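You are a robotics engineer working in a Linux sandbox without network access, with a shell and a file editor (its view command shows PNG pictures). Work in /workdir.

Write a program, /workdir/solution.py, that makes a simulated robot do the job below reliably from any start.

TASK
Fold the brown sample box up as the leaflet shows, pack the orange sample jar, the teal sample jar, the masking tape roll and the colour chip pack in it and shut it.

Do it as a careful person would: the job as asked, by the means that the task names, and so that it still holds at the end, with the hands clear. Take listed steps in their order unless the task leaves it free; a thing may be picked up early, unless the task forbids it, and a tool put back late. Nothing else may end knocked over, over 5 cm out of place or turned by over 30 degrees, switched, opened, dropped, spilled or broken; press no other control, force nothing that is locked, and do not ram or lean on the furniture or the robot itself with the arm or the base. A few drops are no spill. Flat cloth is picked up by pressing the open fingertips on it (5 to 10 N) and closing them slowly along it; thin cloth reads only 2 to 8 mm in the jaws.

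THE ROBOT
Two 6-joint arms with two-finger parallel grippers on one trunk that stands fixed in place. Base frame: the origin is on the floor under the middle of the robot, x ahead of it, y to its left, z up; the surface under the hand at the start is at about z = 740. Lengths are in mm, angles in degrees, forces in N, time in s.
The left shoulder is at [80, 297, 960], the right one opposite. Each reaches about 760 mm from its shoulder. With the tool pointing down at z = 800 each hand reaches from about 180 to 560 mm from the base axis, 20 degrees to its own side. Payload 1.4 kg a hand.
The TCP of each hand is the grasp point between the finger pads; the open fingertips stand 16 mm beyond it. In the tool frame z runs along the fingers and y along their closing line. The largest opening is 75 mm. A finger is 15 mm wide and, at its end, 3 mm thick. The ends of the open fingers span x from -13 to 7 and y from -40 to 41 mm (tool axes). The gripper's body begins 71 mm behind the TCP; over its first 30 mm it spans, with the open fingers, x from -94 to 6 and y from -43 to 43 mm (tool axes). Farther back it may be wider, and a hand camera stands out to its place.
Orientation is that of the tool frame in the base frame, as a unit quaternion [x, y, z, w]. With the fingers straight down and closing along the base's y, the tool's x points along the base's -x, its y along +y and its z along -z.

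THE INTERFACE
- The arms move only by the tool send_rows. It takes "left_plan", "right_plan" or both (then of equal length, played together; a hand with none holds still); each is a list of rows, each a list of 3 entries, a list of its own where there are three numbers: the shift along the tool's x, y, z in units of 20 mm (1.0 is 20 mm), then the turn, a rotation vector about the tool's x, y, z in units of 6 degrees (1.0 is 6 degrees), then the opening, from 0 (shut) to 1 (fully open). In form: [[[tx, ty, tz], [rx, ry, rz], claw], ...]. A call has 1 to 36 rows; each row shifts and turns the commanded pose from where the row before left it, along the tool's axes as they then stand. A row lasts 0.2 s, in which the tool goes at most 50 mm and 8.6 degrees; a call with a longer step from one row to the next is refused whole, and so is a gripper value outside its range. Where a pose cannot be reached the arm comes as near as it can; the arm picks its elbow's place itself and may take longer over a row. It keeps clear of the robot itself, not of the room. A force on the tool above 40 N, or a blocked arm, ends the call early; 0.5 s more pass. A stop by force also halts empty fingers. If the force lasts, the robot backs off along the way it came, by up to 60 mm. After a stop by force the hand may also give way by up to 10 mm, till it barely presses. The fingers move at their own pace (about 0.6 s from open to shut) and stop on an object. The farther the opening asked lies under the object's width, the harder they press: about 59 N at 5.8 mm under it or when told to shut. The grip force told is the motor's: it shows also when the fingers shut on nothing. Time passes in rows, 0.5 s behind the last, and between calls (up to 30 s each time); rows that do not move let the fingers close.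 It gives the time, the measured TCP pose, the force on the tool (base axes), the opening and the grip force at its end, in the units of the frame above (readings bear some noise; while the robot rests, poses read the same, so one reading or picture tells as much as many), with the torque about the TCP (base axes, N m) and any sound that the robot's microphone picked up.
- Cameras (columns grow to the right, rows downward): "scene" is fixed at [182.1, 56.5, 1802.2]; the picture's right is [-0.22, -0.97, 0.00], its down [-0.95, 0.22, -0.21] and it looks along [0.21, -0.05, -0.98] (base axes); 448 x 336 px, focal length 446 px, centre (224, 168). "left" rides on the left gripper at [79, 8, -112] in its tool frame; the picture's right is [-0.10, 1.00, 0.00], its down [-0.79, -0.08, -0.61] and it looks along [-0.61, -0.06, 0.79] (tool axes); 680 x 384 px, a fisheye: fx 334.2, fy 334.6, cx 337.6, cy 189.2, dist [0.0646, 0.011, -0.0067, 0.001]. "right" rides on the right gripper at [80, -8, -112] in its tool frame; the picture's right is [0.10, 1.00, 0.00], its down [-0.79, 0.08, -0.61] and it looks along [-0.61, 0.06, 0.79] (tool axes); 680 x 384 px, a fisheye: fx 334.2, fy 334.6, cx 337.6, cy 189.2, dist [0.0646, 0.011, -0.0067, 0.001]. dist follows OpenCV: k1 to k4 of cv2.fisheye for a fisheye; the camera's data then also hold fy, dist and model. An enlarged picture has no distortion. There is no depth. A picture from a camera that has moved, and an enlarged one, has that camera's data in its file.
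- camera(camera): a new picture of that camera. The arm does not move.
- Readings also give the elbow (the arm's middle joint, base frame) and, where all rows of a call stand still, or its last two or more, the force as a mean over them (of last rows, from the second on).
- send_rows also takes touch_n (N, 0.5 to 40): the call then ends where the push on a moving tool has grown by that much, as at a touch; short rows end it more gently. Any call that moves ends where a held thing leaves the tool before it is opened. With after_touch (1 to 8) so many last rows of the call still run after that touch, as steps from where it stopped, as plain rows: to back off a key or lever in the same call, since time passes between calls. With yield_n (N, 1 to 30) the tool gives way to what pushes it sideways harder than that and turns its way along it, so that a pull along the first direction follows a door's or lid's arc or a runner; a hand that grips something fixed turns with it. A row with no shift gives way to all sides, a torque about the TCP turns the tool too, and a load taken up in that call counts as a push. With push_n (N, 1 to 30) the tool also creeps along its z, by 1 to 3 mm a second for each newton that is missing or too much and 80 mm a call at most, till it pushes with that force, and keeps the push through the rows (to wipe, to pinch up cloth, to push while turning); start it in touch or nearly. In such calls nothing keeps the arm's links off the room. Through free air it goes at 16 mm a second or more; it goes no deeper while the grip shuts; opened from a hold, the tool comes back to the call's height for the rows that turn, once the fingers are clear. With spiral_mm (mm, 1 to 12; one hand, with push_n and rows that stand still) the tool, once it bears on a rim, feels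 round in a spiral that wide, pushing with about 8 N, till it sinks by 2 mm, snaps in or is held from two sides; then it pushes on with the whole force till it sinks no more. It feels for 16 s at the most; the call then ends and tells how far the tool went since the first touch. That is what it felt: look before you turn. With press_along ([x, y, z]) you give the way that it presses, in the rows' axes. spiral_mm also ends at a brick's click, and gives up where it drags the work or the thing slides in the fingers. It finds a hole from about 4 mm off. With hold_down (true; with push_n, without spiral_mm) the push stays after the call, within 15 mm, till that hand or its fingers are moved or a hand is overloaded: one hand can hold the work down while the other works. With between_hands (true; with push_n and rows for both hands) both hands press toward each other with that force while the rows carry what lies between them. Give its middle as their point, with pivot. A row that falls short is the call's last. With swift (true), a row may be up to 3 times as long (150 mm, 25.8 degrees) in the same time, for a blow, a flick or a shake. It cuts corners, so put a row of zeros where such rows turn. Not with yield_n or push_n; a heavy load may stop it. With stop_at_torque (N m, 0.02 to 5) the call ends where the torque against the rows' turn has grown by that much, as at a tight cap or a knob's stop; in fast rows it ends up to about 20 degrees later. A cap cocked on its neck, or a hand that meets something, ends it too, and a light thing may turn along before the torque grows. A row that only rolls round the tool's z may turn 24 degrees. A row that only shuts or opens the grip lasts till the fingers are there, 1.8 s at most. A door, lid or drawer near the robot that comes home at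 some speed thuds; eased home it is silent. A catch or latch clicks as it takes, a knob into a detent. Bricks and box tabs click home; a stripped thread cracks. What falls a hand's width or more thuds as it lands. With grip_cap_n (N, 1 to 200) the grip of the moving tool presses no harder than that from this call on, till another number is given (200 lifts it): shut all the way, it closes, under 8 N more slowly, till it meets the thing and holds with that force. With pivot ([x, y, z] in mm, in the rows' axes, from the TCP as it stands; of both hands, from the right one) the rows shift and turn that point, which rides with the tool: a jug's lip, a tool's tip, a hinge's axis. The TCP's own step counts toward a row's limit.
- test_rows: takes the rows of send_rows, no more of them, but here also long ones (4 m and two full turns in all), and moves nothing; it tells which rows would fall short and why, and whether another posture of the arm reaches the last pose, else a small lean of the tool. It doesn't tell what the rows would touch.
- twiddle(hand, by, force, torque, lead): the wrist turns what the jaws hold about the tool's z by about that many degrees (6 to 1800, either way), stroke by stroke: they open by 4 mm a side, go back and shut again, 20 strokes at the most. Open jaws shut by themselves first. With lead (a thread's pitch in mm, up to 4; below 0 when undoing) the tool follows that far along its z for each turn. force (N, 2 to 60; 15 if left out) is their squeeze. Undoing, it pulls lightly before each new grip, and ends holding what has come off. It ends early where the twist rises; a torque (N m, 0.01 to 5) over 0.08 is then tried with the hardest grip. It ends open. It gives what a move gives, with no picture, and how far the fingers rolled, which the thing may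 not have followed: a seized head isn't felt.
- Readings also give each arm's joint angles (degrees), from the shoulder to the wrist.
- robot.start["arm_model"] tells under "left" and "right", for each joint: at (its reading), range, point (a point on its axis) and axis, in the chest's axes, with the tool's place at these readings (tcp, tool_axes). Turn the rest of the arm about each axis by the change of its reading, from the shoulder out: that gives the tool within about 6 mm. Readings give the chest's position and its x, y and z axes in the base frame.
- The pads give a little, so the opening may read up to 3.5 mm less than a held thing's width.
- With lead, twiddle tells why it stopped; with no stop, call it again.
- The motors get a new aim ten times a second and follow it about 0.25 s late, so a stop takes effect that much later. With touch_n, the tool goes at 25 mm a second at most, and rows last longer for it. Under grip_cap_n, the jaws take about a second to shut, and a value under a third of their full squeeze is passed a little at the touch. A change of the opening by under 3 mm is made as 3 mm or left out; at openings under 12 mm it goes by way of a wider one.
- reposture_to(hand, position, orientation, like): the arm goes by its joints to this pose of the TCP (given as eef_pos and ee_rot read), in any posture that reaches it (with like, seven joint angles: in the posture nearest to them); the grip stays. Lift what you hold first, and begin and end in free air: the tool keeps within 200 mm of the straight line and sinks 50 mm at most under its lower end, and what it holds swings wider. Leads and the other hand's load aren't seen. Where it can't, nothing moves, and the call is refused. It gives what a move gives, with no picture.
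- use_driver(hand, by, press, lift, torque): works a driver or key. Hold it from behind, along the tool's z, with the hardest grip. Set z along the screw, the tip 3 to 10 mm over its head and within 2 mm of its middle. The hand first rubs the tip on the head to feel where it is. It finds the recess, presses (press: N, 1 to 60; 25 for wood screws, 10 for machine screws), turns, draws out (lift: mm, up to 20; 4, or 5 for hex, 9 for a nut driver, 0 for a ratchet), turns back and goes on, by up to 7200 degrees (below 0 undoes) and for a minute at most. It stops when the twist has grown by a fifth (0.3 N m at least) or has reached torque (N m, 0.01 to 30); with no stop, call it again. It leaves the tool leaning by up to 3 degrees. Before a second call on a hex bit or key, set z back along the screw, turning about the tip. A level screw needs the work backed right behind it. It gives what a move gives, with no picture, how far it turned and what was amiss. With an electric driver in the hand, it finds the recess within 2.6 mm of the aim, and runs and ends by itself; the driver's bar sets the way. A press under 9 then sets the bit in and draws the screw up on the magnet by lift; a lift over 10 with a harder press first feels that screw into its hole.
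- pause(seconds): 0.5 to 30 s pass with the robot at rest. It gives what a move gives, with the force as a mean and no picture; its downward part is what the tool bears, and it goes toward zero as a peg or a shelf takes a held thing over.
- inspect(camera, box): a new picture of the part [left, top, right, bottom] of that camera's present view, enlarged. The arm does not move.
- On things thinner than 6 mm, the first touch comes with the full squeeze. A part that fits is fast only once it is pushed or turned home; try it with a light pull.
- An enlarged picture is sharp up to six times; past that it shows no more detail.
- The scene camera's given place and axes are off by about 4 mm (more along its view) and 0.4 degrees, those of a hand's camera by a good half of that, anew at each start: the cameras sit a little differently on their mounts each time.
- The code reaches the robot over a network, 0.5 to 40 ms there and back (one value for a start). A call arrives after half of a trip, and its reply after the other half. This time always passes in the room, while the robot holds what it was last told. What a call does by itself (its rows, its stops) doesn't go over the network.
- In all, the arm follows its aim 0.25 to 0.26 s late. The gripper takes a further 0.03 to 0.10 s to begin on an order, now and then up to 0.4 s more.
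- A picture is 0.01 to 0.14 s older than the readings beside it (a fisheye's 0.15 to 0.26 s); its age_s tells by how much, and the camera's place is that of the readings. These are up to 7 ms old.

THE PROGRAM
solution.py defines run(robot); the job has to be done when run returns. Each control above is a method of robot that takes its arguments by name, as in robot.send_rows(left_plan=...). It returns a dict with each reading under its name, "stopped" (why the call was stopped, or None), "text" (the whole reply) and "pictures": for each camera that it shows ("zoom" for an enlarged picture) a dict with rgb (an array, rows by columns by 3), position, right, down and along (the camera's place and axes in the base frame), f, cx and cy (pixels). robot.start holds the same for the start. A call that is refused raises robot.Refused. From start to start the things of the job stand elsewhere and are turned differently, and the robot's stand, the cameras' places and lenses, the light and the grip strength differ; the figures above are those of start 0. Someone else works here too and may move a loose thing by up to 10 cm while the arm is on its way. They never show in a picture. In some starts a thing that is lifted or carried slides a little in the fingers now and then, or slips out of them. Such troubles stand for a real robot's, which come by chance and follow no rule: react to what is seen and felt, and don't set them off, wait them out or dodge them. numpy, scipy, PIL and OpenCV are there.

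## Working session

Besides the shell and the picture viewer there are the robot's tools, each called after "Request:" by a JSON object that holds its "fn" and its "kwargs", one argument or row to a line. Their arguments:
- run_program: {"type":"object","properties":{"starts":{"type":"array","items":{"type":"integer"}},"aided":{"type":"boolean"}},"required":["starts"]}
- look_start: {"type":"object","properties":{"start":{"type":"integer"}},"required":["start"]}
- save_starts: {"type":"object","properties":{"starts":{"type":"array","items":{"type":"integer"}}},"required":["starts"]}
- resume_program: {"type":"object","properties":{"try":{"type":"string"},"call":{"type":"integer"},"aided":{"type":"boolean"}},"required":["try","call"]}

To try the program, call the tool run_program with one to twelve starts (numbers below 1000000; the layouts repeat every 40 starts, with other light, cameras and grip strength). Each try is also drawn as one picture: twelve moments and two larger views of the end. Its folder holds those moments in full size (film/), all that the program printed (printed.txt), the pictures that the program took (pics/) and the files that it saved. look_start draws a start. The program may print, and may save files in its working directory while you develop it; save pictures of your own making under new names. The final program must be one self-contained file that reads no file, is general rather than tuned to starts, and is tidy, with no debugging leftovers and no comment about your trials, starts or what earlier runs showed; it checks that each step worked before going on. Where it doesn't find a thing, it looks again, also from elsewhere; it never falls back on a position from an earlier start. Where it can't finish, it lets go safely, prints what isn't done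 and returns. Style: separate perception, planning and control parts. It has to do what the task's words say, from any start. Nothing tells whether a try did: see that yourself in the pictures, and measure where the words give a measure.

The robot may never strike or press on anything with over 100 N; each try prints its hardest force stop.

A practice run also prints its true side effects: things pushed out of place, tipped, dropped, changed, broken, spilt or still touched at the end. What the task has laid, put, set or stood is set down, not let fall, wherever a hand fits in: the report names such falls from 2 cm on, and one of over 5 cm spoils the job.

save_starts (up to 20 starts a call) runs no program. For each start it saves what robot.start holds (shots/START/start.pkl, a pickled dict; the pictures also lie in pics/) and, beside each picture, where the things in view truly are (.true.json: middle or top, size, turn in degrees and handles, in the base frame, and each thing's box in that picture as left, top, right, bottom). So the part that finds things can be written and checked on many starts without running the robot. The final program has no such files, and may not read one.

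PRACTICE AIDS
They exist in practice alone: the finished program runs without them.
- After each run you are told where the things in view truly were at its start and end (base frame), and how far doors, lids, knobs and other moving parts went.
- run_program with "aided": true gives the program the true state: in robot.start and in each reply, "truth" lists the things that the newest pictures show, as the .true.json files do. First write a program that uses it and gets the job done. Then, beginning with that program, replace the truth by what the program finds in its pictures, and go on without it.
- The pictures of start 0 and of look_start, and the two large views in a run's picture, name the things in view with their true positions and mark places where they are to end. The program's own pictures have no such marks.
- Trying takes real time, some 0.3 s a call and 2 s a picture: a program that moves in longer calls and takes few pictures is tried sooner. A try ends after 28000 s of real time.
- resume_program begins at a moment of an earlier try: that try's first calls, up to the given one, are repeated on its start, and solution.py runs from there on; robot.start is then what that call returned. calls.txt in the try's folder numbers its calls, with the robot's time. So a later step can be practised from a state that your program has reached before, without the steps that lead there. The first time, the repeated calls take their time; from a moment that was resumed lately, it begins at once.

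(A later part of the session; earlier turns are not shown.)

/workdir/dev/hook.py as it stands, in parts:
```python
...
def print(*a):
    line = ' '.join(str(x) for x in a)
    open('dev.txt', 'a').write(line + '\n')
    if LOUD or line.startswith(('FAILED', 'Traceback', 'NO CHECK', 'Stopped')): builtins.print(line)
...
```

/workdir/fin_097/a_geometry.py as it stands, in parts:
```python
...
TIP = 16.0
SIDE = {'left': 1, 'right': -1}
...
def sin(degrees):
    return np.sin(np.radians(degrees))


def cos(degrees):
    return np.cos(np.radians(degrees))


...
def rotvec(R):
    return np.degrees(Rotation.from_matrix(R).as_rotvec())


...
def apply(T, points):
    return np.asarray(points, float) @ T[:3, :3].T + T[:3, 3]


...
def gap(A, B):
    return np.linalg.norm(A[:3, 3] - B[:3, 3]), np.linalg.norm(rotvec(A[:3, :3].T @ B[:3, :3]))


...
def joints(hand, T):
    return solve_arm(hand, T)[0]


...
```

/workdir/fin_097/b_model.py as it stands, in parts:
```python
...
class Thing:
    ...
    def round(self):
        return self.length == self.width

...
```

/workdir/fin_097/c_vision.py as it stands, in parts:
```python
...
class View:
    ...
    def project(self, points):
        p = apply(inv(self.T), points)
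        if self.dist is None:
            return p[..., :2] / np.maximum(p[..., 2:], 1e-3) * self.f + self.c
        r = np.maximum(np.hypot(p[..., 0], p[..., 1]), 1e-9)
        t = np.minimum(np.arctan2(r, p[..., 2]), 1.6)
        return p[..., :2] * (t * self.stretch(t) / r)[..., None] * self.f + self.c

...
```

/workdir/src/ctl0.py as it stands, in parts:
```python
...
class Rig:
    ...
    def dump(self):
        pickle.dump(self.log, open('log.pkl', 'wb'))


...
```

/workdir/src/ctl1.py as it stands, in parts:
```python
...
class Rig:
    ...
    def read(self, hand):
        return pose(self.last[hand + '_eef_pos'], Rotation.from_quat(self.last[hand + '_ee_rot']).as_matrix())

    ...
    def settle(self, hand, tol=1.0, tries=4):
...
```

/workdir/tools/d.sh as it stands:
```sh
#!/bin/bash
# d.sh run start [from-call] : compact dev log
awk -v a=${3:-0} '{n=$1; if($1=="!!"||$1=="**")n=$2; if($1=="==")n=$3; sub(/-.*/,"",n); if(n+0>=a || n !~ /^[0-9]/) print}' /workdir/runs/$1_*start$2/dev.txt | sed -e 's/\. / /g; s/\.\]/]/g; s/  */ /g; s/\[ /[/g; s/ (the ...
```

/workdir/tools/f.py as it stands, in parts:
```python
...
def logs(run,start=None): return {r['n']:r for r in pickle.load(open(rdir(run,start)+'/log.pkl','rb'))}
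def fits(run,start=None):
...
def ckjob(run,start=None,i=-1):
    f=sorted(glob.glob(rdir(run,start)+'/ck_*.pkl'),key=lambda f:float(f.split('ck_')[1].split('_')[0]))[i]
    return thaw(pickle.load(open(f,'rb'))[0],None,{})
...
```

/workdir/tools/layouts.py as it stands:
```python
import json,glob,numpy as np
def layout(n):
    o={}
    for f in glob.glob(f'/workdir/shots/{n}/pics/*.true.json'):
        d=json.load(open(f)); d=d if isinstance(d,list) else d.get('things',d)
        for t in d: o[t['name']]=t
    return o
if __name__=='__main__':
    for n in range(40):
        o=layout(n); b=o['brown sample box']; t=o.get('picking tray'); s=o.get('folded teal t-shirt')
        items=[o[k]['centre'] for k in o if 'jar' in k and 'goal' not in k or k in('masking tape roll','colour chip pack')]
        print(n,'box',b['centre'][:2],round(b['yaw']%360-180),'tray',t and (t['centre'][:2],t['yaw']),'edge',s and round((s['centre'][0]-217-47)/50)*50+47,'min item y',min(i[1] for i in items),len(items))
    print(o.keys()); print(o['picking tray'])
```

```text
truly, at the start (base frame, mm): brown sample box middle [404.0, -114.0, 741.0], turned -171.0 degrees; orange sample jar middle [305.0, 228.0, 759.0], turned -87.0 degrees; brown sample box inside top [404.0, -115.0, 743.0], turned -171.0 degrees; teal sample jar middle [309.0, 152.0, 759.0], turned -87.0 degrees; masking tape roll middle [395.0, 231.0, 753.0], turned -177.0 degrees; colour chip pack middle [399.0, 155.0, 753.0], turned -87.0 degrees; brown sample box right front ear middle [270.0, -21.0, 741.0], turned to -0.0 degrees (shut 90.0, open 0.0); picking tray middle [355.0, 193.0, 747.0], turned -87.0 degrees; brown sample box right side middle [287.0, -132.0, 741.0], turned to -0.0 degrees (shut 90.0, open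 0.0); brown sample box front wall middle [386.0, -2.0, 741.0], turned to -0.0 degrees (shut 90.0, open 0.0); brown sample box wall top middle [382.0, 28.0, 741.0], turned to 0.0 degrees (shut 90.0, open 0.0); brown sample box inner wall middle [377.0, 57.0, 741.0], turned to 0.0 degrees (shut 90.0, open 0.0); folded teal t-shirt middle [364.0, 478.0, 792.0], turned -90.0 degrees; brown sample box right back ear middle [305.0, -243.0, 741.0], turned to 0.0 degrees (shut 90.0, open 0.0); folded teal t-shirt middle [377.0, 477.0, 771.0], turned -89.0 degrees; brown sample box back wall middle [422.0, -226.0, 741.0], turned to -0.0 degrees (shut 90.0, open 0.0)
truly, at the end (base frame, mm): brown sample box middle [393.0, -88.0, 741.0], turned 177.0 degrees; orange sample jar middle [399.0, -132.0, 758.0], turned -150.0 degrees; teal sample jar middle [343.0, -131.0, 758.0], turned -45.0 degrees; masking tape roll middle [434.0, -65.0, 752.0], turned 161.0 degrees; colour chip pack middle [361.0, -61.0, 752.0], turned -132.0 degrees; folded teal t-shirt middle [364.0, 478.0, 792.0], turned -90.0 degrees; folded teal t-shirt middle [377.0, 477.0, 771.0], turned -89.0 degrees; folded teal t-shirt middle [368.0, 480.0, 750.0], turned -91.0 degrees; sanding block middle [307.0, -575.0, 758.0], turned -90.0 degrees; mini roller sleeve middle [217.0, -621.0, 770.0], turned 180.0 degrees; stencil brush middle [217.0, -679.0, 781.0], turned 180.0 degrees; pink tape roll middle [217.0, -746.0, 749.0], turned 180.0 degrees; picking tray middle [355.0, 193.0, 747.0], turned -87.0 degrees; wooden caddy middle [428.0, -775.0, 775.0], turned -90.0 degrees; green tape roll middle [217.0, -829.0, 749.0], turned 180.0 degrees; brown sample box right back ear middle [327.0, -168.0, 768.0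], turned to 89.6 degrees (shut 90.0, open 0.0)
truly, parts that move: brown sample box right front ear turns from 90 (shut) to 0 (open) degrees: -0 at the start, -25.2 to 146.9 on the way, 89.6 at the end; brown sample box right side turns from 90 (shut) to 0 (open) degrees: -0 at the start, -0 to 147 on the way, 89.7 at the end; brown sample box front wall turns from 90 (shut) to 0 (open) degrees: -0 at the start, -0.2 to 90.5 on the way, 89.5 at the end; brown sample box wall top turns from 90 (shut) to 0 (open) degrees: 0 at the start, -0.3 to 91.3 on the way, 88 at the end; brown sample box inner wall turns from 90 (shut) to 0 (open) degrees: 0 at the start, 0 to 119.3 on the way, 91.2 at the end; brown sample box right back ear turns from 90 (shut) to 0 (open) degrees: 0 at the start, -25.5 to 148.9 on the way, 89.6 at the end; brown sample box back wall turns from 90 (shut) to 0 (open) degrees: -0 at the start, -0.9 to 90.5 on the way, 87.8 at the end; brown sample box right lid wing turns from 90 (shut) to 0 (open) degrees: 0 at the start, 0 to 153.7 on the way, 91 at the end

start 140: the program ran to its end; ended at 1783 s after 905 calls; force stops 1, the hardest at 40 N; side effects: none; picture: runs/097_start140/film.png
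truly, at the start (base frame, mm): brown sample box middle [290.0, -302.0, 741.0], turned -159.0 degrees; orange sample jar middle [326.0, 49.0, 759.0], turned -74.0 degrees; brown sample box inside top [290.0, -303.0, 743.0], turned -159.0 degrees; teal sample jar middle [346.0, -24.0, 759.0], turned -74.0 degrees; masking tape roll middle [413.0, 71.0, 753.0], turned -164.0 degrees; colour chip pack middle [433.0, -2.0, 753.0], turned -74.0 degrees; folded teal t-shirt middle [364.0, 278.0, 792.0], turned -90.0 degrees; brown sample box front wall middle [250.0, -196.0, 741.0], turned to -0.0 degrees (shut 90.0, open 0.0); brown sample box left side middle [400.0, -260.0, 741.0], turned to 0.0 degrees (shut 90.0, open 0.0); folded teal t-shirt middle [377.0, 277.0, 771.0], turned -89.0 degrees; brown sample box wall top middle [239.0, -168.0, 741.0], turned to 0.0 degrees (shut 90.0, open 0.0); brown sample box left front ear middle [360.0, -155.0, 741.0], turned to -0.0 degrees (shut 90.0, open 0.0); folded teal t-shirt middle [368.0, 280.0, 750.0], turned -91.0 degrees; brown sample box inner wall middle [229.0, -140.0, 741.0], turned to 0.0 degrees (shut 90.0, open 0.0); brown sample box right side middle [179.0, -344.0, 741.0], turned to 0.0 degrees (shut 90.0, open 0.0); brown sample box back wall middle [330.0, -408.0, 741.0], turned to -0.0 degrees (shut 90.0, open 0.0)
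truly, at the end (base frame, mm): brown sample box middle [316.0, -311.0, 764.0], turned -168.0 degrees; orange sample jar middle [326.0, 49.0, 759.0], turned -74.0 degrees; brown sample box inside top [316.0, -312.0, 766.0], turned -168.0 degrees; teal sample jar middle [346.0, -24.0, 759.0], turned -74.0 degrees; masking tape roll middle [413.0, 71.0, 753.0], turned -164.0 degrees; colour chip pack middle [433.0, -2.0, 753.0], turned -74.0 degrees; brown sample box right back ear middle [271.0, -399.0, 812.0], turned to 83.6 degrees (shut 90.0, open 0.0); brown sample box right lid wing middle [254.0, -527.0, 743.0], turned to 0.1 degrees (shut 90.0, open 0.0); brown sample box left back ear middle [394.0, -373.0, 812.0], turned to 81.2 degrees (shut 90.0, open 0.0); brown sample box back wall middle [337.0, -407.0, 764.0], turned to -72.2 degrees (shut 90.0, open 0.0); brown sample box lid middle [358.0, -500.0, 742.0], turned to 57.9 degrees (shut 90.0, open 0.0); folded teal t-shirt middle [364.0, 278.0, 792.0], turned -90.0 degrees; brown sample box right side middle [225.0, -324.0, 790.0], turned to 89.1 degrees (shut 90.0, open 0.0); brown sample box lid flap middle [380.0, -601.0, 744.0], turned to 0.7 degrees (shut 90.0, open 0.0); folded teal t-shirt middle [377.0, 277.0, 771.0], turned -89.0 degrees; folded teal t-shirt middle [368.0, 280.0, 750.0], turned -91.0 degrees
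truly, parts that move: brown sample box front wall turns from 90 (shut) to 0 (open) degrees: -0 at the start, -0.2 to 90.7 on the way, 89.5 at the end; brown sample box left side turns from 90 (shut) to 0 (open) degrees: 0 at the start, 0 to 147.3 on the way, 89.1 at the end; brown sample box wall top turns from 90 (shut) to 0 (open) degrees: 0 at the start, -0.4 to 90 on the way, 88.4 at the end; brown sample box left front ear turns from 90 (shut) to 0 (open) degrees: -0 at the start, -26.6 to 146 on the way, 89.6 at the end; brown sample box inner wall turns from 90 (shut) to 0 (open) degrees: 0 at the start, 0 to 120.6 on the way, 90.8 at the end; brown sample box right side turns from 90 (shut) to 0 (open) degrees: 0 at the start, 0 to 148 on the way, 89.1 at the end; brown sample box back wall turns from 90 (shut) to 0 (open) degrees: -0 at the start, -78.8 to 0.8 on the way, -72.2 at the end; brown sample box right front ear turns from 90 (shut) to 0 (open) degrees: -0 at the start, -33.2 to 146.6 on the way, 89.6 at the end
FAILED in fold_wings the box could not be made out

start 157: the program ran to its end; ended at 2617 s after 1271 calls; force stops 0; side effects: none; picture: runs/097_start157/film.png
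truly, at the start (base frame, mm): brown sample box middle [344.0, -171.0, 741.0], turned -146.0 degrees; orange sample jar middle [354.0, 176.0, 759.0], turned -86.0 degrees; brown sample box inside top [345.0, -173.0, 743.0], turned -146.0 degrees; teal sample jar middle [359.0, 101.0, 759.0], turned -86.0 degrees; masking tape roll middle [444.0, 181.0, 753.0], turned -176.0 degrees; colour chip pack middle [449.0, 105.0, 753.0], turned -86.0 degrees; folded teal t-shirt middle [364.0, 378.0, 792.0], turned -90.0 degrees; brown sample box front wall middle [281.0, -77.0, 741.0], turned to -0.0 degrees (shut 90.0, open 0.0); brown sample box wall top middle [264.0, -52.0, 741.0], turned to 0.0 degrees (shut 90.0, open 0.0); brown sample box inner wall middle [248.0, -28.0, 741.0], turned to 0.0 degrees (shut 90.0, open 0.0); folded teal t-shirt middle [377.0, 377.0, 771.0], turned -89.0 degrees; brown sample box right front ear middle [183.0, -143.0, 741.0], turned to -0.0 degrees (shut 90.0, open 0.0); folded teal t-shirt middle [368.0, 380.0, 750.0], turned -91.0 degrees; brown sample box left front ear middle [379.0, -12.0, 742.0], turned to -0.0 degrees (shut 90.0, open 0.0); brown sample box right side middle [246.0, -237.0, 741.0], turned to -0.0 degrees (shut 90.0, open 0.0); brown sample box left side middle [442.0, -105.0, 742.0], turned to 0.0 degrees (shut 90.0, open 0.0)
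truly, at the end (base frame, mm): brown sample box middle [428.0, -187.0, 741.0], turned -180.0 degrees; orange sample jar middle [431.0, -231.0, 758.0], turned -123.0 degrees; teal sample jar middle [375.0, -233.0, 758.0], turned -167.0 degrees; masking tape roll middle [471.0, -162.0, 752.0], turned -178.0 degrees; colour chip pack middle [393.0, -168.0, 752.0], turned 31.0 degrees; folded teal t-shirt middle [364.0, 378.0, 792.0], turned -90.0 degrees; folded teal t-shirt middle [377.0, 377.0, 771.0], turned -89.0 degrees; folded teal t-shirt middle [368.0, 380.0, 750.0], turned -91.0 degrees; sanding block middle [307.0, -675.0, 758.0], turned -90.0 degrees; mini roller sleeve middle [217.0, -721.0, 770.0], turned 180.0 degrees; stencil brush middle [217.0, -779.0, 781.0], turned 180.0 degrees; brown sample box right back ear middle [367.0, -271.0, 768.0], turned to 89.5 degrees (shut 90.0, open 0.0); brown sample box back wall middle [429.0, -274.0, 768.0], turned to 87.7 degrees (shut 90.0, open 0.0); brown sample box right lid wing middle [340.0, -192.0, 770.0], turned to 88.1 degrees (shut 90.0, open 0.0); brown sample box right side middle [336.0, -188.0, 768.0], turned to 89.7 degrees (shut 90.0, open 0.0); pink tape roll middle [217.0, -846.0, 749.0], turned 180.0 degrees
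truly, parts that move: brown sample box front wall turns from 90 (shut) to 0 (open) degrees: -0 at the start, -0.3 to 90.7 on the way, 89.5 at the end; brown sample box wall top turns from 90 (shut) to 0 (open) degrees: 0 at the start, -0.4 to 88.7 on the way, 85.7 at the end; brown sample box inner wall turns from 90 (shut) to 0 (open) degrees: 0 at the start, 0 to 122.4 on the way, 93.5 at the end; brown sample box right front ear turns from 90 (shut) to 0 (open) degrees: -0 at the start, -26.2 to 146.8 on the way, 89.6 at the end; brown sample box left front ear turns from 90 (shut) to 0 (open) degrees: -0 at the start, -31.7 to 145.4 on the way, 89.6 at the end; brown sample box right side turns from 90 (shut) to 0 (open) degrees: -0 at the start, -0 to 147.4 on the way, 89.7 at the end; brown sample box left side turns from 90 (shut) to 0 (open) degrees: 0 at the start, 0 to 147.7 on the way, 89.7 at the end; brown sample box back wall turns from 90 (shut) to 0 (open) degrees: 0 at the start, -1 to 90.5 on the way, 87.7 at the end
```

```bash
cd /workdir; W=150 tools/d.sh 097 120 | grep -v heldleft | grep -B6 -A6 "force at"; cat tools/f.py
```

```text
 ** 75 yellow duster [695.0, -324.0, 758.0] [691.0, -324.0, 758.0] None
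75 see 0.98 [334 -83 32] err [1 0 0] near -1/0 far -1/0
96 cal right 12 [0.4 -0.4 0.4 -0.4 2.1 3.7 -2.5 0.9 -1.4 -0.3 -0 0.1] cast [-5 -2] err [1.8 -0.9 0.3]
121 cal left 13 [0.5 0.1 0.3 -0.7 2.2 3.1 0.7 -0.5 1.7 -0.1 0.2 -0.1] cast [-5 -4] err [2.2 -2.1 0.2]
125 see 0.94 [336 -84 32] err [3 -1 0] 
== CK 126 t 276 next fold_sides real 493
 !! 134 row 3 (right): force at 40 N
126-137 drag [330 -80 32] room 25 cost 0 al 0.85/117 [-1.8 2.8 0.7 0.1] STOPPED
141 see 0.97 [333 -82 32] err [1 -0 0] near -0/0 far -0/0
141-154 crease far (24, 6.5) room 16 cost 0 al 0.89/55 [3.3 0.7 1.5 -0 ] 
157 see 0.91 [335 -84 32] err [3 -2 -0] far 18/19 ffe 0/0 fbe -0/0
157-172 stand far 148 room 19 cost 0 al 0.94/70 [1.2 2.4 1 0.3] 
175 see 0.93 [340 -77 33] err [1 -3 0] far 87/87 ffe -11/-10 fbe -13/-11
== CK 176 t 377 next fold_sides real 631
 !! 190 row 1 (right): force at 118 N
176-193 carry [410 -170 5] room 16 cost 0 al 0.97/142 [4.5 2.3 1.8 0.4] STOPPED
 ** 197 yellow duster [691.0, -324.0, 758.0] [685.0, -329.0, 757.0] None
197 see 0.94 [413 -162 5] err [2 -2 -1] near 1/1 far 87/87
200 see+ 0.94 [414 -163 5] err [3 -3 -1] near 1/1 far 89/87
200-212 crease near (24, 6.5) room 11 cost 0 al 0.88/73 [-1.1 3 -1.2 0.5] 
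215 see 0.85 [413 -160 6] err [0 0 -0] near 21/22 nfe -0/-0 nbe 1/0
import pickle,sys,glob,json,time
for _f in sorted(glob.glob('/workdir/fin/*.py')): exec(open(_f).read())
np.set_printoptions(precision=1,suppress=True,linewidth=200)
_s=open('/workdir/tools/v.py').read(); exec(_s[_s.index('def load'):])
_s=open('/workdir/tools/layouts.py').read(); exec(_s[:_s.index('if __name__')])
_h=open('/workdir/dev/hook.py').read(); exec(_h[_h.index('def freeze'):_h.index('def checkpoint')])
def rdir(run,start): return glob.glob(f'/workdir/runs/{run}_*{start}')[0] if start is not None else glob.glob(f'/workdir/runs/{run}_*')[0]
def logs(run,start=None): return {r['n']:r for r in pickle.load(open(rdir(run,start)+'/log.pkl','rb'))}
def fits(run,start=None):
    out=[]; view=None
    def stream():
        h=open(rdir(run,start)+'/fits.pkl','rb')
        while True:
            try: yield from pickle.load(h)
            except EOFError: return
    for f in stream():
        view=thaw(f['view'],None,{}) or view
        if not hasattr(view,'cast'): view.cast=np.subtract(view.brown or BROWN,BROWN)
        out.append(dict(f,view=view,args=thaw(f['args'],None,{}),fit=thaw(f['fit'],None,{})))
    return out
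def ckjob(run,start=None,i=-1):
    f=sorted(glob.glob(rdir(run,start)+'/ck_*.pkl'),key=lambda f:float(f.split('ck_')[1].split('_')[0]))[i]
    return thaw(pickle.load(open(f,'rb'))[0],None,{})
def trace(run,start,a,b,name,hand='right',along=0):
    L=logs(run,start); box=[f for f in fits(run,start) if f['n']<=a][-1]['fit'].box; box=box.changed(box_pose(*box.place))
    cut=Section(box,name,along,1)
    for n in range(a+1,b+1):
        r=L[n]; x=r['arms'][hand]; o=''
        if x['force'] is None: continue
        for T in (x['at'],x['goal']):
            inner=np.sign(T[:3,1]@cut.n); t=apply(T,[0,inner*x['width']/2,16])-cut.spot(0)
            o+=' a%6.1f z%6.1f k%5.1f roll%6.1f yaw%5.1f |'%(t@cut.n,t[2],t@cut.k,bearing(-T[2,2],-T[:3,2]@cut.n),np.degrees(np.arcsin(T[:3,1]@cut.k)))
        F=np.array(x['force']); g=re.search(hand+r'_finger_force: ([\d.]+)',r['text'])[1]
        print(n,r['control'][:5],o,'w%5.1f g%5s'%(x['width'],g),'F n%4.0f k%4.0f z%4.0f'%(F@cut.n,F@cut.k,F[2]),'STOP'*('stopped in' in r['text']))
```

```bash
cd /workdir && W=150 tools/d.sh 097 140 | grep -v heldleft | awk '/next fold_front/,0' | head -70
```

```text
== CK 342 t 703 next fold_front real 928
347 see 0.95 [355 -329 -21] err [-4 -8 -1] 
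348-355 pin room 12 cost 1 al 0.92/196 [-2.1 0.7 -0.2 -0.5] 
355-365 raise_front 76 room 18 cost 2 al 0.91/102 [-2.7 -0.3 -2.8 0 ] 
372 see 0.95 [353 -330 -22] err [-4 -5 -2] front 50/51 inner 22/22 nfe 87/87 ffe 88/87
372-384 carry [360 -310 -25] room 19 cost 0 al 0.86/137 [-1.1 -1.5 -1.2 -0 ] 
387 see 0.92 [359 -313 -26] err [-7 -6 -2] near 86/86 far 88/88
392 see 0.91 [363 -315 -24] err [-3 -8 -0] 
394-401 pin room 14 cost 1 al 0.86/190 [-3.3 1.2 -0 -0.9] 
401-422 roll_over room 11 cost 0 al 0.97/119 [-3.6 0.6 -3 -0.4] 
425-433 lock room 13 cost 0 al 0.96/119 [-0.2 -0.4 1.7 -1 ] 
 !! 436 heard: click, click
447 see 0.94 [360 -311 -25] err [-3 -3 -2] 
== CK 448 t 904 next fold_wings real 1150
448-460 carry [300 -310 15] room 21 cost 0 al 0.98/161 [0.2 -3.8 0 0.1] 
463 see 0.97 [297 -317 15] err [-7 -6 -2] near 90/89 far 90/89
463-475 crease far wing (24, 6.5) room 22 cost 0 al 0.96/65 [3.8 0.1 0.8 -0 ] 
478 see 0.97 [296 -318 14] err [-7 -7 -2] fw 1/0
481 see+ 0.96 [300 -315 14] err [-3 -4 -2] fw 1/0
481-495 crease far wing (26, 7) room 23 cost 0 al 0.94/70 [-0.2 -1.3 0.3 -0 ] 
498 see 0.97 [296 -317 13] err [-6 -7 -2] fw 1/0
501 see+ 0.95 [298 -315 14] err [-4 -5 -1] fw 1/0
501-514 crease far wing (21, 7) room 23 cost 0 al 0.90/71 [0.1 -1.1 0.3 0 ] 
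517 see 0.99 [293 -317 12] err [-6 -7 -2] fw 1/0
520 see+ 0.95 [296 -315 12] err [-3 -5 -2] fw 1/0
520-532 crease far wing (24, 4) room 25 cost 0 al 0.94/69 [-0.3 -1.5 0.3 -0.1] 
535 see 0.97 [291 -316 11] err [-6 -6 -2] fw 1/0
538 see+ 0.94 [294 -314 12] err [-3 -4 -1] fw 1/0
538-551 crease far wing (24, 6.5) room 26 cost 0 al 0.93/70 [-0.1 -1.5 0.4 -0.2] 
554 see 0.93 [292 -314 11] err [-3 -5 -1] fw 1/0
557 see+ 0.91 [292 -313 11] err [-3 -4 -1] fw 4/0
557-569 crease far wing (26, 7) room 27 cost 0 al 0.91/68 [-0.5 -1.3 0.1 0 ] 
572 see 0.92 [290 -313 10] err [-3 -5 -1] fw 1/0
575 see+ 0.91 [290 -312 10] err [-3 -4 -1] fw 3/0
575-587 crease far wing (21, 7) room 28 cost 0 al 0.92/71 [-0.5 -1.2 0.2 0 ] 
590 see 0.91 [288 -313 9] err [-3 -5 -2] fw 1/0
593 see+ 0.92 [287 -312 9] err [-4 -4 -2] fw 4/0
593-605 crease far wing (24, 4) room 28 cost 0 al 0.94/68 [-0.5 -0.8 0.1 0.1] 
608 see 0.92 [286 -312 8] err [-3 -4 -2] fw 1/0
611 see+ 0.92 [285 -311 8] err [-4 -3 -2] fw 3/0
611-623 crease far wing (24, 6.5) room 29 cost 0 al 0.96/70 [-0.4 -1.2 0.1 0.1] 
626 see 0.93 [284 -313 7] err [-4 -5 -2] fw 2/0
629 see+ 0.93 [284 -311 7] err [-4 -3 -2] fw 3/0
629-642 crease far wing (26, 7) room 29 cost 0 al 0.97/72 [-0.6 -1.4 0.2 -0 ] 
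645 see 0.93 [282 -312 7] err [-4 -5 -1] fw 1/0
648 see+ 0.91 [282 -311 7] err [-4 -4 -1] fw 3/0
648 RAISED the far wing panel would not stay up
652 see 0.93 [283 -314 7] err [-3 -7 -1] front 87/90 inner 180/179? back 1/-0 lid -1/0 flap -0/0 far 89/89 fw 1/0 ffe 90/90? fbe 88/87 near 89/89 nw -
652-663 crease far wing (24, 6.5) room 30 cost 0 al 0.97/68 [-0.9 0.2 0.1 -0.2] 
666 see 0.95 [279 -312 6] err [-5 -5 -1] fw 0/0
669 see+ 0.93 [280 -312 6] err [-4 -5 -1] fw 1/0
669-682 crease far wing (26, 7) room 24 cost 0 al 0.97/70 [0.1 0.6 0.1 0.1] 
685 see 0.94 [278 -312 5] err [-5 -5 -2] fw 0/0
688 see+ 0.91 [280 -312 5] err [-3 -5 -2] fw 1/0
688-699 crease far wing (21, 7) room 29 cost 0 al 0.96/71 [0 -0.1 0.1 0 ] 
702 see 0.95 [277 -312 5] err [-5 -5 -1] fw 0/0
705 see+ 0.91 [278 -312 4] err [-4 -5 -2] fw 1/0
705-716 crease far wing (24, 4) room 29 cost 0 al 0.97/71 [0.2 -0 -0 0 ] 
719 see 0.95 [276 -311 4] err [-4 -4 -1] fw 0/0
722 see+ 0.93 [277 -312 4] err [-3 -5 -1] fw 1/0
722-733 crease far wing (24, 6.5) room 22 cost 0 al 0.96/70 [-0.1 -0.5 -0 -0 ] 
736 see 0.94 [274 -311 3] err [-5 -4 -2] fw 0/0
739 see+ 0.93 [275 -312 3] err [-4 -5 -2] fw 1/0
739-750 crease far wing (26, 7) room 17 cost 0 al 0.97/71 [0 -0 0 0.1] 
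753 see 0.95 [273 -311 2] err [-5 -4 -2] fw 0/0
756 see+ 0.93 [274 -312 2] err [-4 -5 -2] fw 1/0
756-768 crease far wing (21, 7) room 21 cost 0 al 0.96/70 [-0.1 -0.1 -0 0 ] 
771 see 0.95 [271 -311 2] err [-5 -5 -1] fw 0/0
774 see+ 0.98 [271 -312 1] err [-5 -6 -2] fw 1/0
774-788 crease far wing (24, 4) room 19 cost 0 al 0.97/70 [1.1 -0 0.1 0.1] 
```

```bash
cd /workdir && W=150 tools/d.sh 097 130 | awk '/next pack/,/next shut/' | head -70
```

```text
== CK 696 t 1441 next pack real 1745
700 thing orange 0.99 [484 97] [-7.1 5.1] 0 uv [28 273]
700 thing teal s 1.00 [476 21] [-6.6 3.6] 0 uv [28 196]
700 thing maskin 0.69 [574 84] [-7.1 2.6] 0 uv [119 268]
700 thing colour 0.98 [565 10] [-8.1 5.1] 0 uv [117 194]
704 thing orange 0.99 [486 103] [-5.4 11.3] 0 uv [29 279]
710 did right rating 8 tilt 26 w 38.4
722 did right rating 8 tilt 26 w 50.7
711-722 place right 26 room 53 cost 4 al 0.95/144 [-0.9 -0.3 1.3 -0.1] 
724 thing orange 0.91 [426 -216] [-6.5 3.9] 0 uv [1 -44]
728 thing teal s 0.79 [472 27] [-12.9 6.8] 0 uv [23 202]
733 did right rating 5 tilt 0 w 29.6
745 did right rating 2 tilt 0 w 50.7
734-745 place right 0 room 39 cost 10 al 0.97/258 [1.2 0.4 1.3 -0.1] 
747 thing teal s 0.65 [377 -211] [-5.3 2.3] 90 uv [-50 -44]
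750 thing maskin 0.87 [586 100] [3.1 18.3] 0 uv [128 286]
756 did right rating 5 tilt 38 w 51.0
767 did right rating 3 tilt 38 w 64.9
757-767 place right 38 room 54 cost 9 al 0.96/75 [-0.4 1.3 0 -0.2] 
769 thing maskin 0.95 [468 -149] [-5.9 7.6] 0 uv [35 25]
772 thing colour 1.05 [577 18] [-0.9 8.8] 0 uv [127 202]
778 did right rating 8 tilt 32 w 35.4
789 did right rating 6 tilt 32 w 48.3
779-789 place right 32 room 20 cost 6 al 0.87/82 [-0.7 -2.5 -0.4 0.4] 
791 thing colour 0.80 [393 -148] [-10.2 3.6] 0 uv [-39 21]
794 see 0.95 [431 -173 -6] err [-7 2 0] 
796 thing orange 0.58 [427 -221] [-6 -0.8] 0 uv [0 -48]
796 thing teal s 0.49 [376 -210] [-6 2.7] 90 uv [-51 -43]
796 thing maskin 0.31 [396 -132] [-78.5 24.7] 0 uv [-40 37]
796 thing colour 1.02 [396 -150] [-7.5 1.7] 0 uv [-38 19]
== CK 797 t 1631 next shut real 1960
```

```bash
cd /workdir && cat > tmp/q.py <<'E'
exec(open('/workdir/tools/f.py').read())
run,s,a,b=sys.argv[1],sys.argv[2],int(sys.argv[3]),int(sys.argv[4]); hand=sys.argv[5] if len(sys.argv)>5 else 'right'
L=logs(run,'start'+s)
for n in range(a,b+1):
    r=L[n]; x=r['arms'][hand]
    if x['force'] is None: continue
    tip=lambda T: apply(T,TIP*Z)
    print(n,r['control'][:5],'%.1f'%r['t'],'tip',tip(x['at']),'-goal',tip(x['at'])-tip(x['goal']),rotvec(x['at'][:3,:3]@x['goal'][:3,:3].T),'aim-read',tip(x['aim'])-tip(x['read']),'w',x['width'],'F',np.round(x['force']),'STOP'*('stopped in' in r['text']))
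E
python3 tmp/q.py 097 120 178 194; python3 - <<'E'
exec(open('/workdir/tools/f.py').read())
L=logs('097','start120'); print(L[190]['text'][:900])
E
```

```text
178 pause 392.7 tip [422.6 -23.5 819.7] -goal [3.1 1.6 0.8] [-0.3  1.   0. ] aim-read [ -7.3  -1.5 -11.9] w 35.9 F [ 1. -0.  2.] 
180 send_ 393.7 tip [424.1 -21.9 819.1] -goal [ 1.5 -1.  -1.2] [-0.8  1.2 -0.2] aim-read [ -8.8  -3.1 -11.3] w 35.9 F [-6. -5. -0.] 
181 send_ 395.3 tip [421.8 -20.5 777.5] -goal [1.6 1.1 2.1] [-0.4  0.7  0.1] aim-read [-0.8 -1.2 36.7] w 35.9 F [ 0. -0.  2.] 
182 send_ 396.2 tip [418.3 -24.4 769.1] -goal [-2.  -2.7 -6.2] [-0.8  0.9 -0.1] aim-read [-3.6  2.1 -4.8] w 35.9 F [ 4.  2. -0.] 
183 send_ 397.2 tip [417.  -24.3 765.7] -goal [-3.3 -2.6 -9.7] [-0.7  0.9 -0.1] aim-read [-0.4  0.2  3.2] w 35.9 F [ 5.  4. -1.] 
184 send_ 398.1 tip [426.2 -17.2 787.3] -goal [ 6.   4.4 12. ] [ 0.3 -0.2 -0.1] aim-read [ -8.2  -3.3 -12.4] w 35.9 F [ 0.  0. -1.] 
185 send_ 399.1 tip [423.5 -19.5 788.1] -goal [ 3.3  2.2 12.7] [-0.2  0.3 -0.2] aim-read [ 4.6  5.  14.3] w 2.1 F [0. 0. 0.] 
186 send_ 403.5 tip [ 505.4 -148.4  785.2] -goal [-0.7  8.4 12.2] [-0.2  0.5  0.7] aim-read [-78.5 134.4  17.2] w 2.1 F [-7. -1.  4.] 
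187 send_ 404.4 tip [ 507.8 -153.7  785. ] -goal [ 1.7  3.  12.1] [-0.  -0.1  0.1] aim-read [ -4.7  -4.7 -18.3] w 2.1 F [4. 5. 8.] 
188 send_ 405.4 tip [ 507.5 -154.4  784.1] -goal [ 1.4  2.4 11.2] [ 0.  -0.6  0.2] aim-read [  1.1 -11.1 -17.7] w 2.1 F [ 4.  6. 15.] 
189 send_ 406.3 tip [ 507.  -154.3  783.4] -goal [ 1.   2.4 10.5] [ 0.1 -0.9  0.1] aim-read [ -6.8 -16.9 -41.5] w 2.1 F [-2.  4. 17.] 
190 send_ 407.3 tip [ 499.6 -170.4  743.4] -goal [ -6.4 -13.6 -29.6] [-1.   2.  -1.5] aim-read [ -2.4  -2.9 -12.3] w 35.9 F [1. 0. 2.] STOP
191 send_ 408.0 tip [ 499.5 -170.4  743.5] -goal [-0.1 -0.   0.1] [ 0. -0. -0.] aim-read [ 0.1  0.  -0.1] w 35.9 F [-1.  1.  1.] 
192 send_ 409.0 tip [ 490.9 -171.4  745.4] -goal [-8.8 -0.9  2. ] [-0.4  1.8 -0. ] aim-read [ 8.8  0.9 -2. ] w 55.9 F [-1.  0.  2.] 
193 send_ 410.5 tip [ 502.  -168.7  806.2] -goal [-1.3  1.4 -7. ] [0.  0.6 0. ] aim-read [ -2.4  -1.7 -62.9] w 55.9 F [-1.  0. -3.] 
194 repos 411.4 tip [ 500.5 -167.9  805.7] -goal [-2.8  2.1 -7.5] [0.  0.7 0.1] aim-read [ 6.6 -2.5 18.6] w 55.9 F [ 4.  1. -0.] 
t: 407.3
left_eef_pos: [270.0, 447.5, 1003.6]
left_ee_rot: [0.021, 0.99, -0.008, 0.141]
left_ft_force: [0.7, 0.2, 0.0]
left_mean force: [0.18, -0.16, -0.01]
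left_torque: [-0.03, 0.01, -0.05]
left_width: 75.0
left_finger_force: 0.1
left_joint angles: [-36.0, -7.0, 0.0, 105.0, 69.6, 79.5, -37.3]
left_elbow: [49.9, 293.0, 1221.9]
right_eef_pos: [502.0, -167.6, 756.7]
right_ee_rot: [0.748, -0.661, -0.05, 0.028]
right_ft_force: [0.9, 0.5, 1.8]
right_mean force: [-1.27, 3.7, 12.13]
right_torque: [0.03, -0.14, -0.02]
right_width: 35.9
right_finger_force: 0.2
right_joint angles: [20.7, 63.0, 0.0, 59.8, 62.7, 86.4, -76.6]
right_elbow: [299.0, -210.1, 1080.0]
right joints allow a turn about the tool's z of: [200.0, -40.0]
chest position: [-0.1, 0.1, 960.0]
chest axes: [[1.0, 0.0, 0.0001], [0.0, 1.0, 0.0], [-0.0001, 0.0, 1.0]]
stops so far: 2, the hardest at 118 N
stopped in row 1 (right hand): the
```

```bash
cd /workdir && W=150 tools/d.sh 097 130 | grep -n -B3 -A3 "teal sample\|\*\*" | head -50; grep -n "table edge" runs/097_start1{20,30,40}/dev.txt
```

```text
runs/097_start120/dev.txt:2:table edge 205.0 right -535.0 tray [492.5 262.5] [185. 205.] [482.0, 263.0, 747.0]
runs/097_start130/dev.txt:2:table edge 290.0 right -685.0 tray [529.1  53.8] [208.5 185.6] [535.0, 49.0, 747.0]
runs/097_start140/dev.txt:2:table edge 130.0 right -750.0 tray [387.1  24.3] [184.3 217.1] None
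```

```bash
cd /workdir && cat > tmp/st.py <<'E'
exec(open('/workdir/tools/f.py').read())
S=[]
for d in sorted(glob.glob('runs/09[57]_start*')):
    run,s=d[5:8],d[9:]
    L=logs(run,s); ns=sorted(L); job=ckjob(run,s)
    for hand in SIDE:
        cur=None
        for p,n,q in zip(ns,ns[1:],ns[2:]):
            a,b,c=(L[k]['arms'][hand] for k in (p,n,q))
            corr=L[n]['control']=='send_rows' and n==p+1 and np.allclose(a['goal'],b['goal']) and np.allclose(a['wrench'],b['wrench']) and not np.allclose(b['aim'],c['aim']) and 'stopped' not in L[n]['text'] and 'stopped' not in L[p]['text'] and L[n]['t']-L[p]['t']<1.15 and L[p]['control']=='send_rows'
            if corr:
                if cur is None: cur=dict(start=s,hand=hand,n=p,goal=a['goal'],at=[a['at']],read=[joints(hand,a['read'])],aim=[joints(hand,b['aim'])],F=[a['force']],w=a['width'],wrench=a['wrench'],q=joints(hand,a['goal'])-job.arms[hand].calibration.offset); S.append(cur)
                cur['at'].append(b['at']); cur['read'].append(joints(hand,b['read'])); cur['aim'].append(joints(hand,c['aim'])); cur['F'].append(b['force'])
            else: cur=None
pickle.dump(S,open('tmp/settle.pkl','wb'))
for s in dict.fromkeys(x['start'] for x in S):
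    for hand in ('right','left'):
        G=[[gap(T,x['goal'])[0] for T in x['at']] for x in S if x['start']==s and x['hand']==hand and not x['wrench'].any() and not 1<x['w']<4]
        if G: print(s,hand,len(G),'first %.1f last %.1f max last %.1f'%(np.mean([g[0] for g in G]),np.mean([g[-1] for g in G]),max(g[-1] for g in G)),'n>4:',sum(g[-1]>4 for g in G),end='   ')
    print()
E
python3 tmp/st.py; python3 tmp/q.py 097 130 727 735
```

```text
start62 right 23 first 2.9 last 1.2 max last 3.2 n>4: 0   start62 left 12 first 3.4 last 2.0 max last 4.3 n>4: 1   
start64 right 44 first 3.1 last 1.2 max last 3.6 n>4: 0   start64 left 11 first 3.4 last 2.3 max last 5.9 n>4: 2   
start65 right 28 first 5.2 last 1.3 max last 6.0 n>4: 1   start65 left 20 first 3.5 last 2.6 max last 5.3 n>4: 1   
start67 right 33 first 3.2 last 1.1 max last 3.5 n>4: 0   start67 left 9 first 3.7 last 1.9 max last 3.9 n>4: 0   
start68 right 35 first 2.7 last 1.3 max last 3.8 n>4: 0   start68 left 12 first 3.8 last 1.7 max last 6.2 n>4: 1   
start69 right 30 first 3.5 last 2.0 max last 6.2 n>4: 5   start69 left 6 first 3.2 last 1.5 max last 3.5 n>4: 0   
start71 right 29 first 3.3 last 1.9 max last 7.5 n>4: 2   start71 left 11 first 5.3 last 2.2 max last 3.8 n>4: 0   
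start72 right 28 first 3.0 last 1.1 max last 2.6 n>4: 0   start72 left 8 first 3.1 last 1.5 max last 2.7 n>4: 0   
start74 right 30 first 3.2 last 1.5 max last 7.4 n>4: 2   start74 left 11 first 3.9 last 1.9 max last 5.3 n>4: 1   
start75 right 34 first 3.1 last 1.7 max last 7.0 n>4: 3   start75 left 4 first 3.4 last 1.5 max last 1.9 n>4: 0   
start76 right 34 first 2.9 last 1.3 max last 4.2 n>4: 3   start76 left 11 first 3.1 last 1.9 max last 8.2 n>4: 1   
start79 right 26 first 2.7 last 1.0 max last 2.9 n>4: 0   start79 left 12 first 3.3 last 1.2 max last 1.9 n>4: 0   
start120 right 25 first 3.0 last 1.9 max last 14.0 n>4: 1   start120 left 13 first 3.3 last 1.4 max last 3.6 n>4: 0   
start121 right 34 first 2.6 last 1.2 max last 3.6 n>4: 0   start121 left 5 first 3.6 last 1.5 max last 3.7 n>4: 0   
start123 right 31 first 3.0 last 1.4 max last 4.3 n>4: 1   start123 left 4 first 3.6 last 1.4 max last 2.0 n>4: 0   
start124 right 26 first 3.0 last 1.1 max last 2.2 n>4: 0   start124 left 10 first 4.1 last 2.7 max last 8.9 n>4: 2   
start127 right 29 first 3.0 last 1.3 max last 5.9 n>4: 1   start127 left 9 first 4.0 last 1.2 max last 2.0 n>4: 0   
start128 right 37 first 3.4 last 1.6 max last 6.4 n>4: 2   start128 left 6 first 4.2 last 1.5 max last 2.5 n>4: 0   
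start129 right 31 first 3.1 last 1.1 max last 2.4 n>4: 0   start129 left 8 first 3.4 last 1.9 max last 3.3 n>4: 0   
start130 right 35 first 3.9 last 1.9 max last 6.9 n>4: 5   start130 left 4 first 3.5 last 2.1 max last 3.8 n>4: 0   
start132 right 36 first 3.3 last 1.2 max last 2.9 n>4: 0   start132 left 11 first 3.6 last 1.6 max last 4.9 n>4: 1   
start137 right 27 first 3.2 last 1.8 max last 5.8 n>4: 1   start137 left 14 first 4.2 last 1.5 max last 5.5 n>4: 1   
start140 right 30 first 2.6 last 1.1 max last 1.8 n>4: 0   start140 left 2 first 3.8 last 0.7 max last 0.7 n>4: 0   
start157 right 52 first 3.1 last 1.6 max last 5.3 n>4: 2   start157 left 5 first 4.5 last 1.5 max last 2.8 n>4: 0   
727 pause 1523.4 tip [474.6  19.6 800.4] -goal [-4.1  0.9 -7.6] [-0.3  0.8  0.2] aim-read [ 4.2  4.  14.3] w 60.5 F [ 8.  7. -0.] 
729 send_ 1524.4 tip [470.9  25.1 805.7] -goal [-3.5  0.2 -2.3] [0.1 0.6 0.1] aim-read [ 7.8 -1.6  9. ] w 60.5 F [-7. -6. -0.] 
730 send_ 1526.3 tip [471.8  27.1 751.8] -goal [-2.6  2.2  3.8] [0.4 0.2 0.1] aim-read [-2.4 -2.  48.6] w 60.5 F [0. 0. 2.] 
731 send_ 1527.2 tip [471.8  24.4 747. ] -goal [-2.6 -0.5 -1. ] [-0.   0.2  0.1] aim-read [ -3.6  -0.4 -11.8] w 60.5 F [-4. -4.  2.] 
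732 send_ 1528.2 tip [473.2  24.7 747.4] -goal [-1.2 -0.2 -0.6] [-0.   0.2 -0. ] aim-read [  0.6  -4.4 -13.9] w 60.5 F [-8. -7.  1.] 
733 send_ 1530.9 tip [476.3  26.5 747.2] -goal [ 1.9  1.6 -0.8] [ 0.2 -0.2  0.1] aim-read [ -0.3  -6.2 -12.8] w 29.6 F [-3. -2.  2.] 
734 send_ 1532.3 tip [473.9  24.2 802.3] -goal [-0.5 -0.8 -5.7] [-0.2  0.1  0.1] aim-read [  2.2  -3.7 -67.9] w 29.6 F [ 2.  2. -2.] 
735 send_ 1540.1 tip [ 372.2 -211.9  824.3] -goal [-2.2 -1.1  1.3] [-0.4  0.4 -0.1] aim-read [103.9 234.6  -7.4] w 29.6 F [ 0. -0.  2.] 
```

```bash
cd /workdir && cat tools/pics.py; python3 tools/pics.py 097 start130 0 704 728 737 747; grep -n "def seek_thing" -A48 fin/c_vision.py
```

```text
exec(open('tools/f.py').read())
import sys
def sheet(run,start,ns,out,cols=3,sc=0.62,over=False):
    F={f['n']:f for f in fits(run,start)}; ims=[]
    for n in ns:
        k=min(F,key=lambda m:abs(m-n)); f=F[k]; im=np.ascontiguousarray(f['view'].rgb[...,::-1]).copy()
        if over and hasattr(f['fit'],'box'):
            for p in Marks(f['view'],f['fit'].box).pixel: cv2.circle(im,p.round().astype(int).tolist(),1,(0,0,255),-1)
        cv2.putText(im,str(k),(5,22),0,0.8,(0,255,255),2); ims.append(cv2.resize(im,None,fx=sc,fy=sc,interpolation=cv2.INTER_AREA))
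    while len(ims)%cols: ims.append(ims[0]*0)
    cv2.imwrite(out,np.vstack([np.hstack(ims[i:i+cols]) for i in range(0,len(ims),cols)]))
if __name__=='__main__':
    sheet(sys.argv[1],int(sys.argv[2]),[int(x) for x in sys.argv[4:]],'tmp/s.png',over=sys.argv[3]=='1')
422:def seek_thing(view, thing, box, middle, reach):
423-    """The best match of a thing's top within a reach of a point: its merit, up to 1, and the thing's pose."""
424-    step, floor = 1.5, TABLE + CARD
425-    span = (np.arange(3 * int(reach / 2.25 + 16)) + 0.5) * step - reach - 36
426-    points = np.stack(np.broadcast_arrays(middle[0] + span[:, None], middle[1] + span, floor + thing.height), -1)
427-    pixels = view.project(points)
428-    unhidden = first_hit(box.poses(), view.eye, points[1::3, 1::3].reshape(-1, 3))[0] > 1
429-    free = sample(view.free, pixels) * unhidden.reshape(len(span) // 3, -1).repeat(3, 0).repeat(3, 1)
430-    chroma = [sample(image, pixels) for image in view.chroma()]
431-    maps = {part[0]: np.float32(paint_map(part[0], *chroma) * free + 0.25 * (1 - free)) for part in thing.pattern}
432-    found, foot = [], (view.eye - middle)[:2] * thing.height / (view.eye[2] - floor)
433-    for turn in (0,) if thing.round else range(0, 360, 4):
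434-        merit = sum(cv2.filter2D(image, -1, pattern_kernel(thing, paint, turn, step, foot)) for paint, image in maps.items())
435-        index = np.unravel_index(merit.argmax(), merit.shape)
436-        found.append((merit[index], turn, pose([*points[index][:2], floor], rot(Z, turn))))
437-    return max(found, key=lambda entry: entry[:2])[::2]
438-
439-
440-class Fingertip:
441-    """One open fingertip as its hand's camera shows it: dark against the brightest ground seen so far."""
442-
443-    def __init__(self, side, mount):
444-        self.middle = np.array([2.8, 39.8 * side, 12.0])
445-        sight = unit(self.middle - mount[:3, 3])
446-        up = unit(Z - sight * sight[2])
447-        across, down = np.meshgrid(np.arange(-18, 18, 0.25), np.arange(15, -19, -0.25))
448-        self.points = apply(inv(mount), self.middle + across[..., None] * np.cross(up, sight) + down[..., None] * up)
449-        self.patch = 0
450-
451-    def add(self, view):
452-        self.patch = np.maximum(self.patch, sample(blur(view.rgb[..., 0], 0.5), view.project(apply(view.T, self.points))))
453-        dark = largest_patch(self.patch < np.percentile(self.patch, [8, 60]).mean())
454-        self.ray = unit(self.points[dark & (np.cumsum(dark.sum(1)) < 800)[:, None]].mean(0))
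455-
456-    def miss(self, mount):
457-        return np.cross(mount[:3, :3] @ self.ray, self.middle - mount[:3, 3])
458-
459-
460-class Calibration:
461-    """Joint offsets and camera mount of one arm, from its pictures of the blank and of its own fingertips."""
462-
463-    def __init__(self, hand, mount):
464-        self.hand, self.given, self.mount = hand, mount, mount
465-        self.numbers, self.samples, self.places, self.casts = np.zeros(12), [], [], []
466-        self.tips = [Fingertip(side, mount) for side in (1, -1)]
467-
468-    @property
469-    def offset(self):
470-        return self.numbers[:6]Traceback (most recent call last):
  File "/workdir/tools/pics.py", line 13, in <module>
    sheet(sys.argv[1],int(sys.argv[2]),[int(x) for x in sys.argv[4:]],'tmp/s.png',over=sys.argv[3]=='1')
                      ~~~^^^^^^^^^^^^^
ValueError: invalid literal for int() with base 10: 'start130'
```

View /workdir/tmp/s.png

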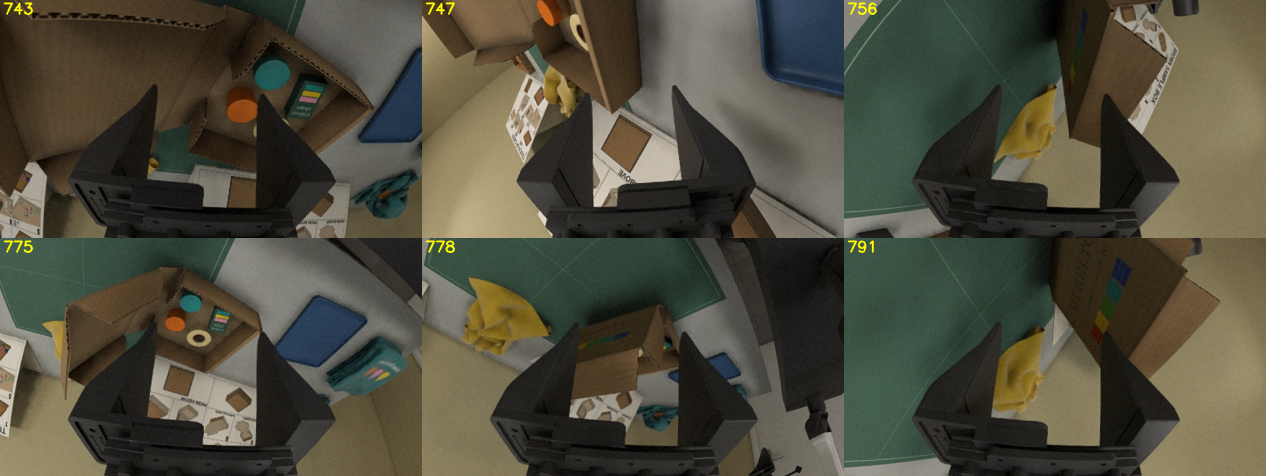

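```bash
cd /workdir && python3 - <<'E'
exec(open('tools/f.py').read())
F={}
for f in fits('097','start130'):
    if f['n'] in (700,704,728,747): F.setdefault(f['n'],[]).append(f)
ims=[]
for n,fs in F.items():
    im=np.ascontiguousarray(fs[0]['view'].rgb[...,::-1]).copy()
    for f in fs:
        th=f['args'][0]; T=f['fit'][1]
        for a in range(0,360,15):
            p=f['view'].project(apply(T,[th.width/2*cos(a),th.width/2*sin(a),th.height])); cv2.circle(im,p.round().astype(int).tolist(),1,(0,0,255),-1)
    cv2.putText(im,str(n),(5,22),0,0.8,(0,255,255),2); ims.append(im)
cv2.imwrite('tmp/s130.png',np.vstack([np.hstack(ims[:2]),np.hstack(ims[2:])]))
E
grep -n "def pattern_kernel" -B28 -A18 fin/c_vision.py
```

```text
378-        self.edge, self.right = MAP_X[rows[0]] - 30, MAP_Y[columns[0]]
379-        self.tray = cv2.boxPoints(cv2.minAreaRect(np.float32(np.c_[MAP_X[i], MAP_Y[j]]))).astype(float)
380-
381-    def from_tray(self, points):
382-        normals, offsets = panel_planes(self.tray)
383-        return (points[..., :2] @ normals[:4, :2].T - offsets[:4]).max(-1)
384-
385-    def trespass(self, points):
386-        """How far sets of points reach beyond the free part, at the back or toward the tray."""
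387-        return np.maximum(points[..., 0] - self.edge - 380, 28 - self.from_tray(points)).max(-1)
388-
389-    def clearance(self, points):
390-        """About how far the nearest of some points is from what lies to the left of the tray."""
391-        return np.maximum(self.tray[:, 1].max() + 12 - points[:, 1], points[:, 2] - TABLE - 68).min()
392-
393-
394-PAINTS = {'orange': (0.62, 0.9, 0.17, 0.4), 'teal': (-0.95, 0.0, 0.35, 0.14), 'cream': (0.1, 0.32, 0.08, 0.13),
395-          'yellow': (0.15, 1.3, 0.16, 0.45), 'pink': (0.42, -0.13, 0.16, 0.16)}
396-
397-
398-def paint_map(paint, red, yellow, light):
399-    """How much a map shows of a paint on a top face, which is brighter than the sides next to it, however vivid it is."""
400-    usual_red, usual_yellow, red_range, yellow_range = PAINTS[paint]
401-    like = ramp(np.hypot((red.clip(-1, 0.68) - usual_red) / red_range, (yellow.clip(-1, 1.15) - usual_yellow) / yellow_range), 2, 1)
402-    brightest = ndimage.maximum_filter(blur(light * (like > 0.5), 1.5), 31)
403-    return like * ramp(light - brightest, -0.4, -0.15)
404-
405-
406:def pattern_kernel(thing, paint, turn, step, foot):
407-    """Weights with which one paint counts around the middle of a thing's top; its side, down to the foot, is left out."""
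408-    x, y = np.mgrid[-24:25, -24:25] * step
409-    a, b, r, kernel = x * cos(turn) + y * sin(turn), y * cos(turn) - x * sin(turn), np.hypot(x, y), 0
410-    down = np.clip((x * foot[0] + y * foot[1]) / (foot @ foot + 1e-9), 0, 1)
411-    side = (np.hypot(x - down * foot[0], y - down * foot[1]) < thing.width / 2) & (r > thing.width / 2)
412-    for _, weight, shape in (part for part in thing.pattern if part[0] == paint):
413-        if len(shape) == 2:
414-            depth = np.where(side, -step, np.minimum(r - shape[0], shape[1] - r))
415-        else:
416-            depth = np.minimum(shape[1] / 2 - abs(a - shape[0]), shape[2] / 2 - abs(b))
417-        region = ramp(depth, -step / 2, step / 2)
418-        kernel = kernel + weight * region / region.sum()
419-    return kernel
420-
421-
422-def seek_thing(view, thing, box, middle, reach):
423-    """The best match of a thing's top within a reach of a point: its merit, up to 1, and the thing's pose."""
424-    step, floor = 1.5, TABLE + CARD
```

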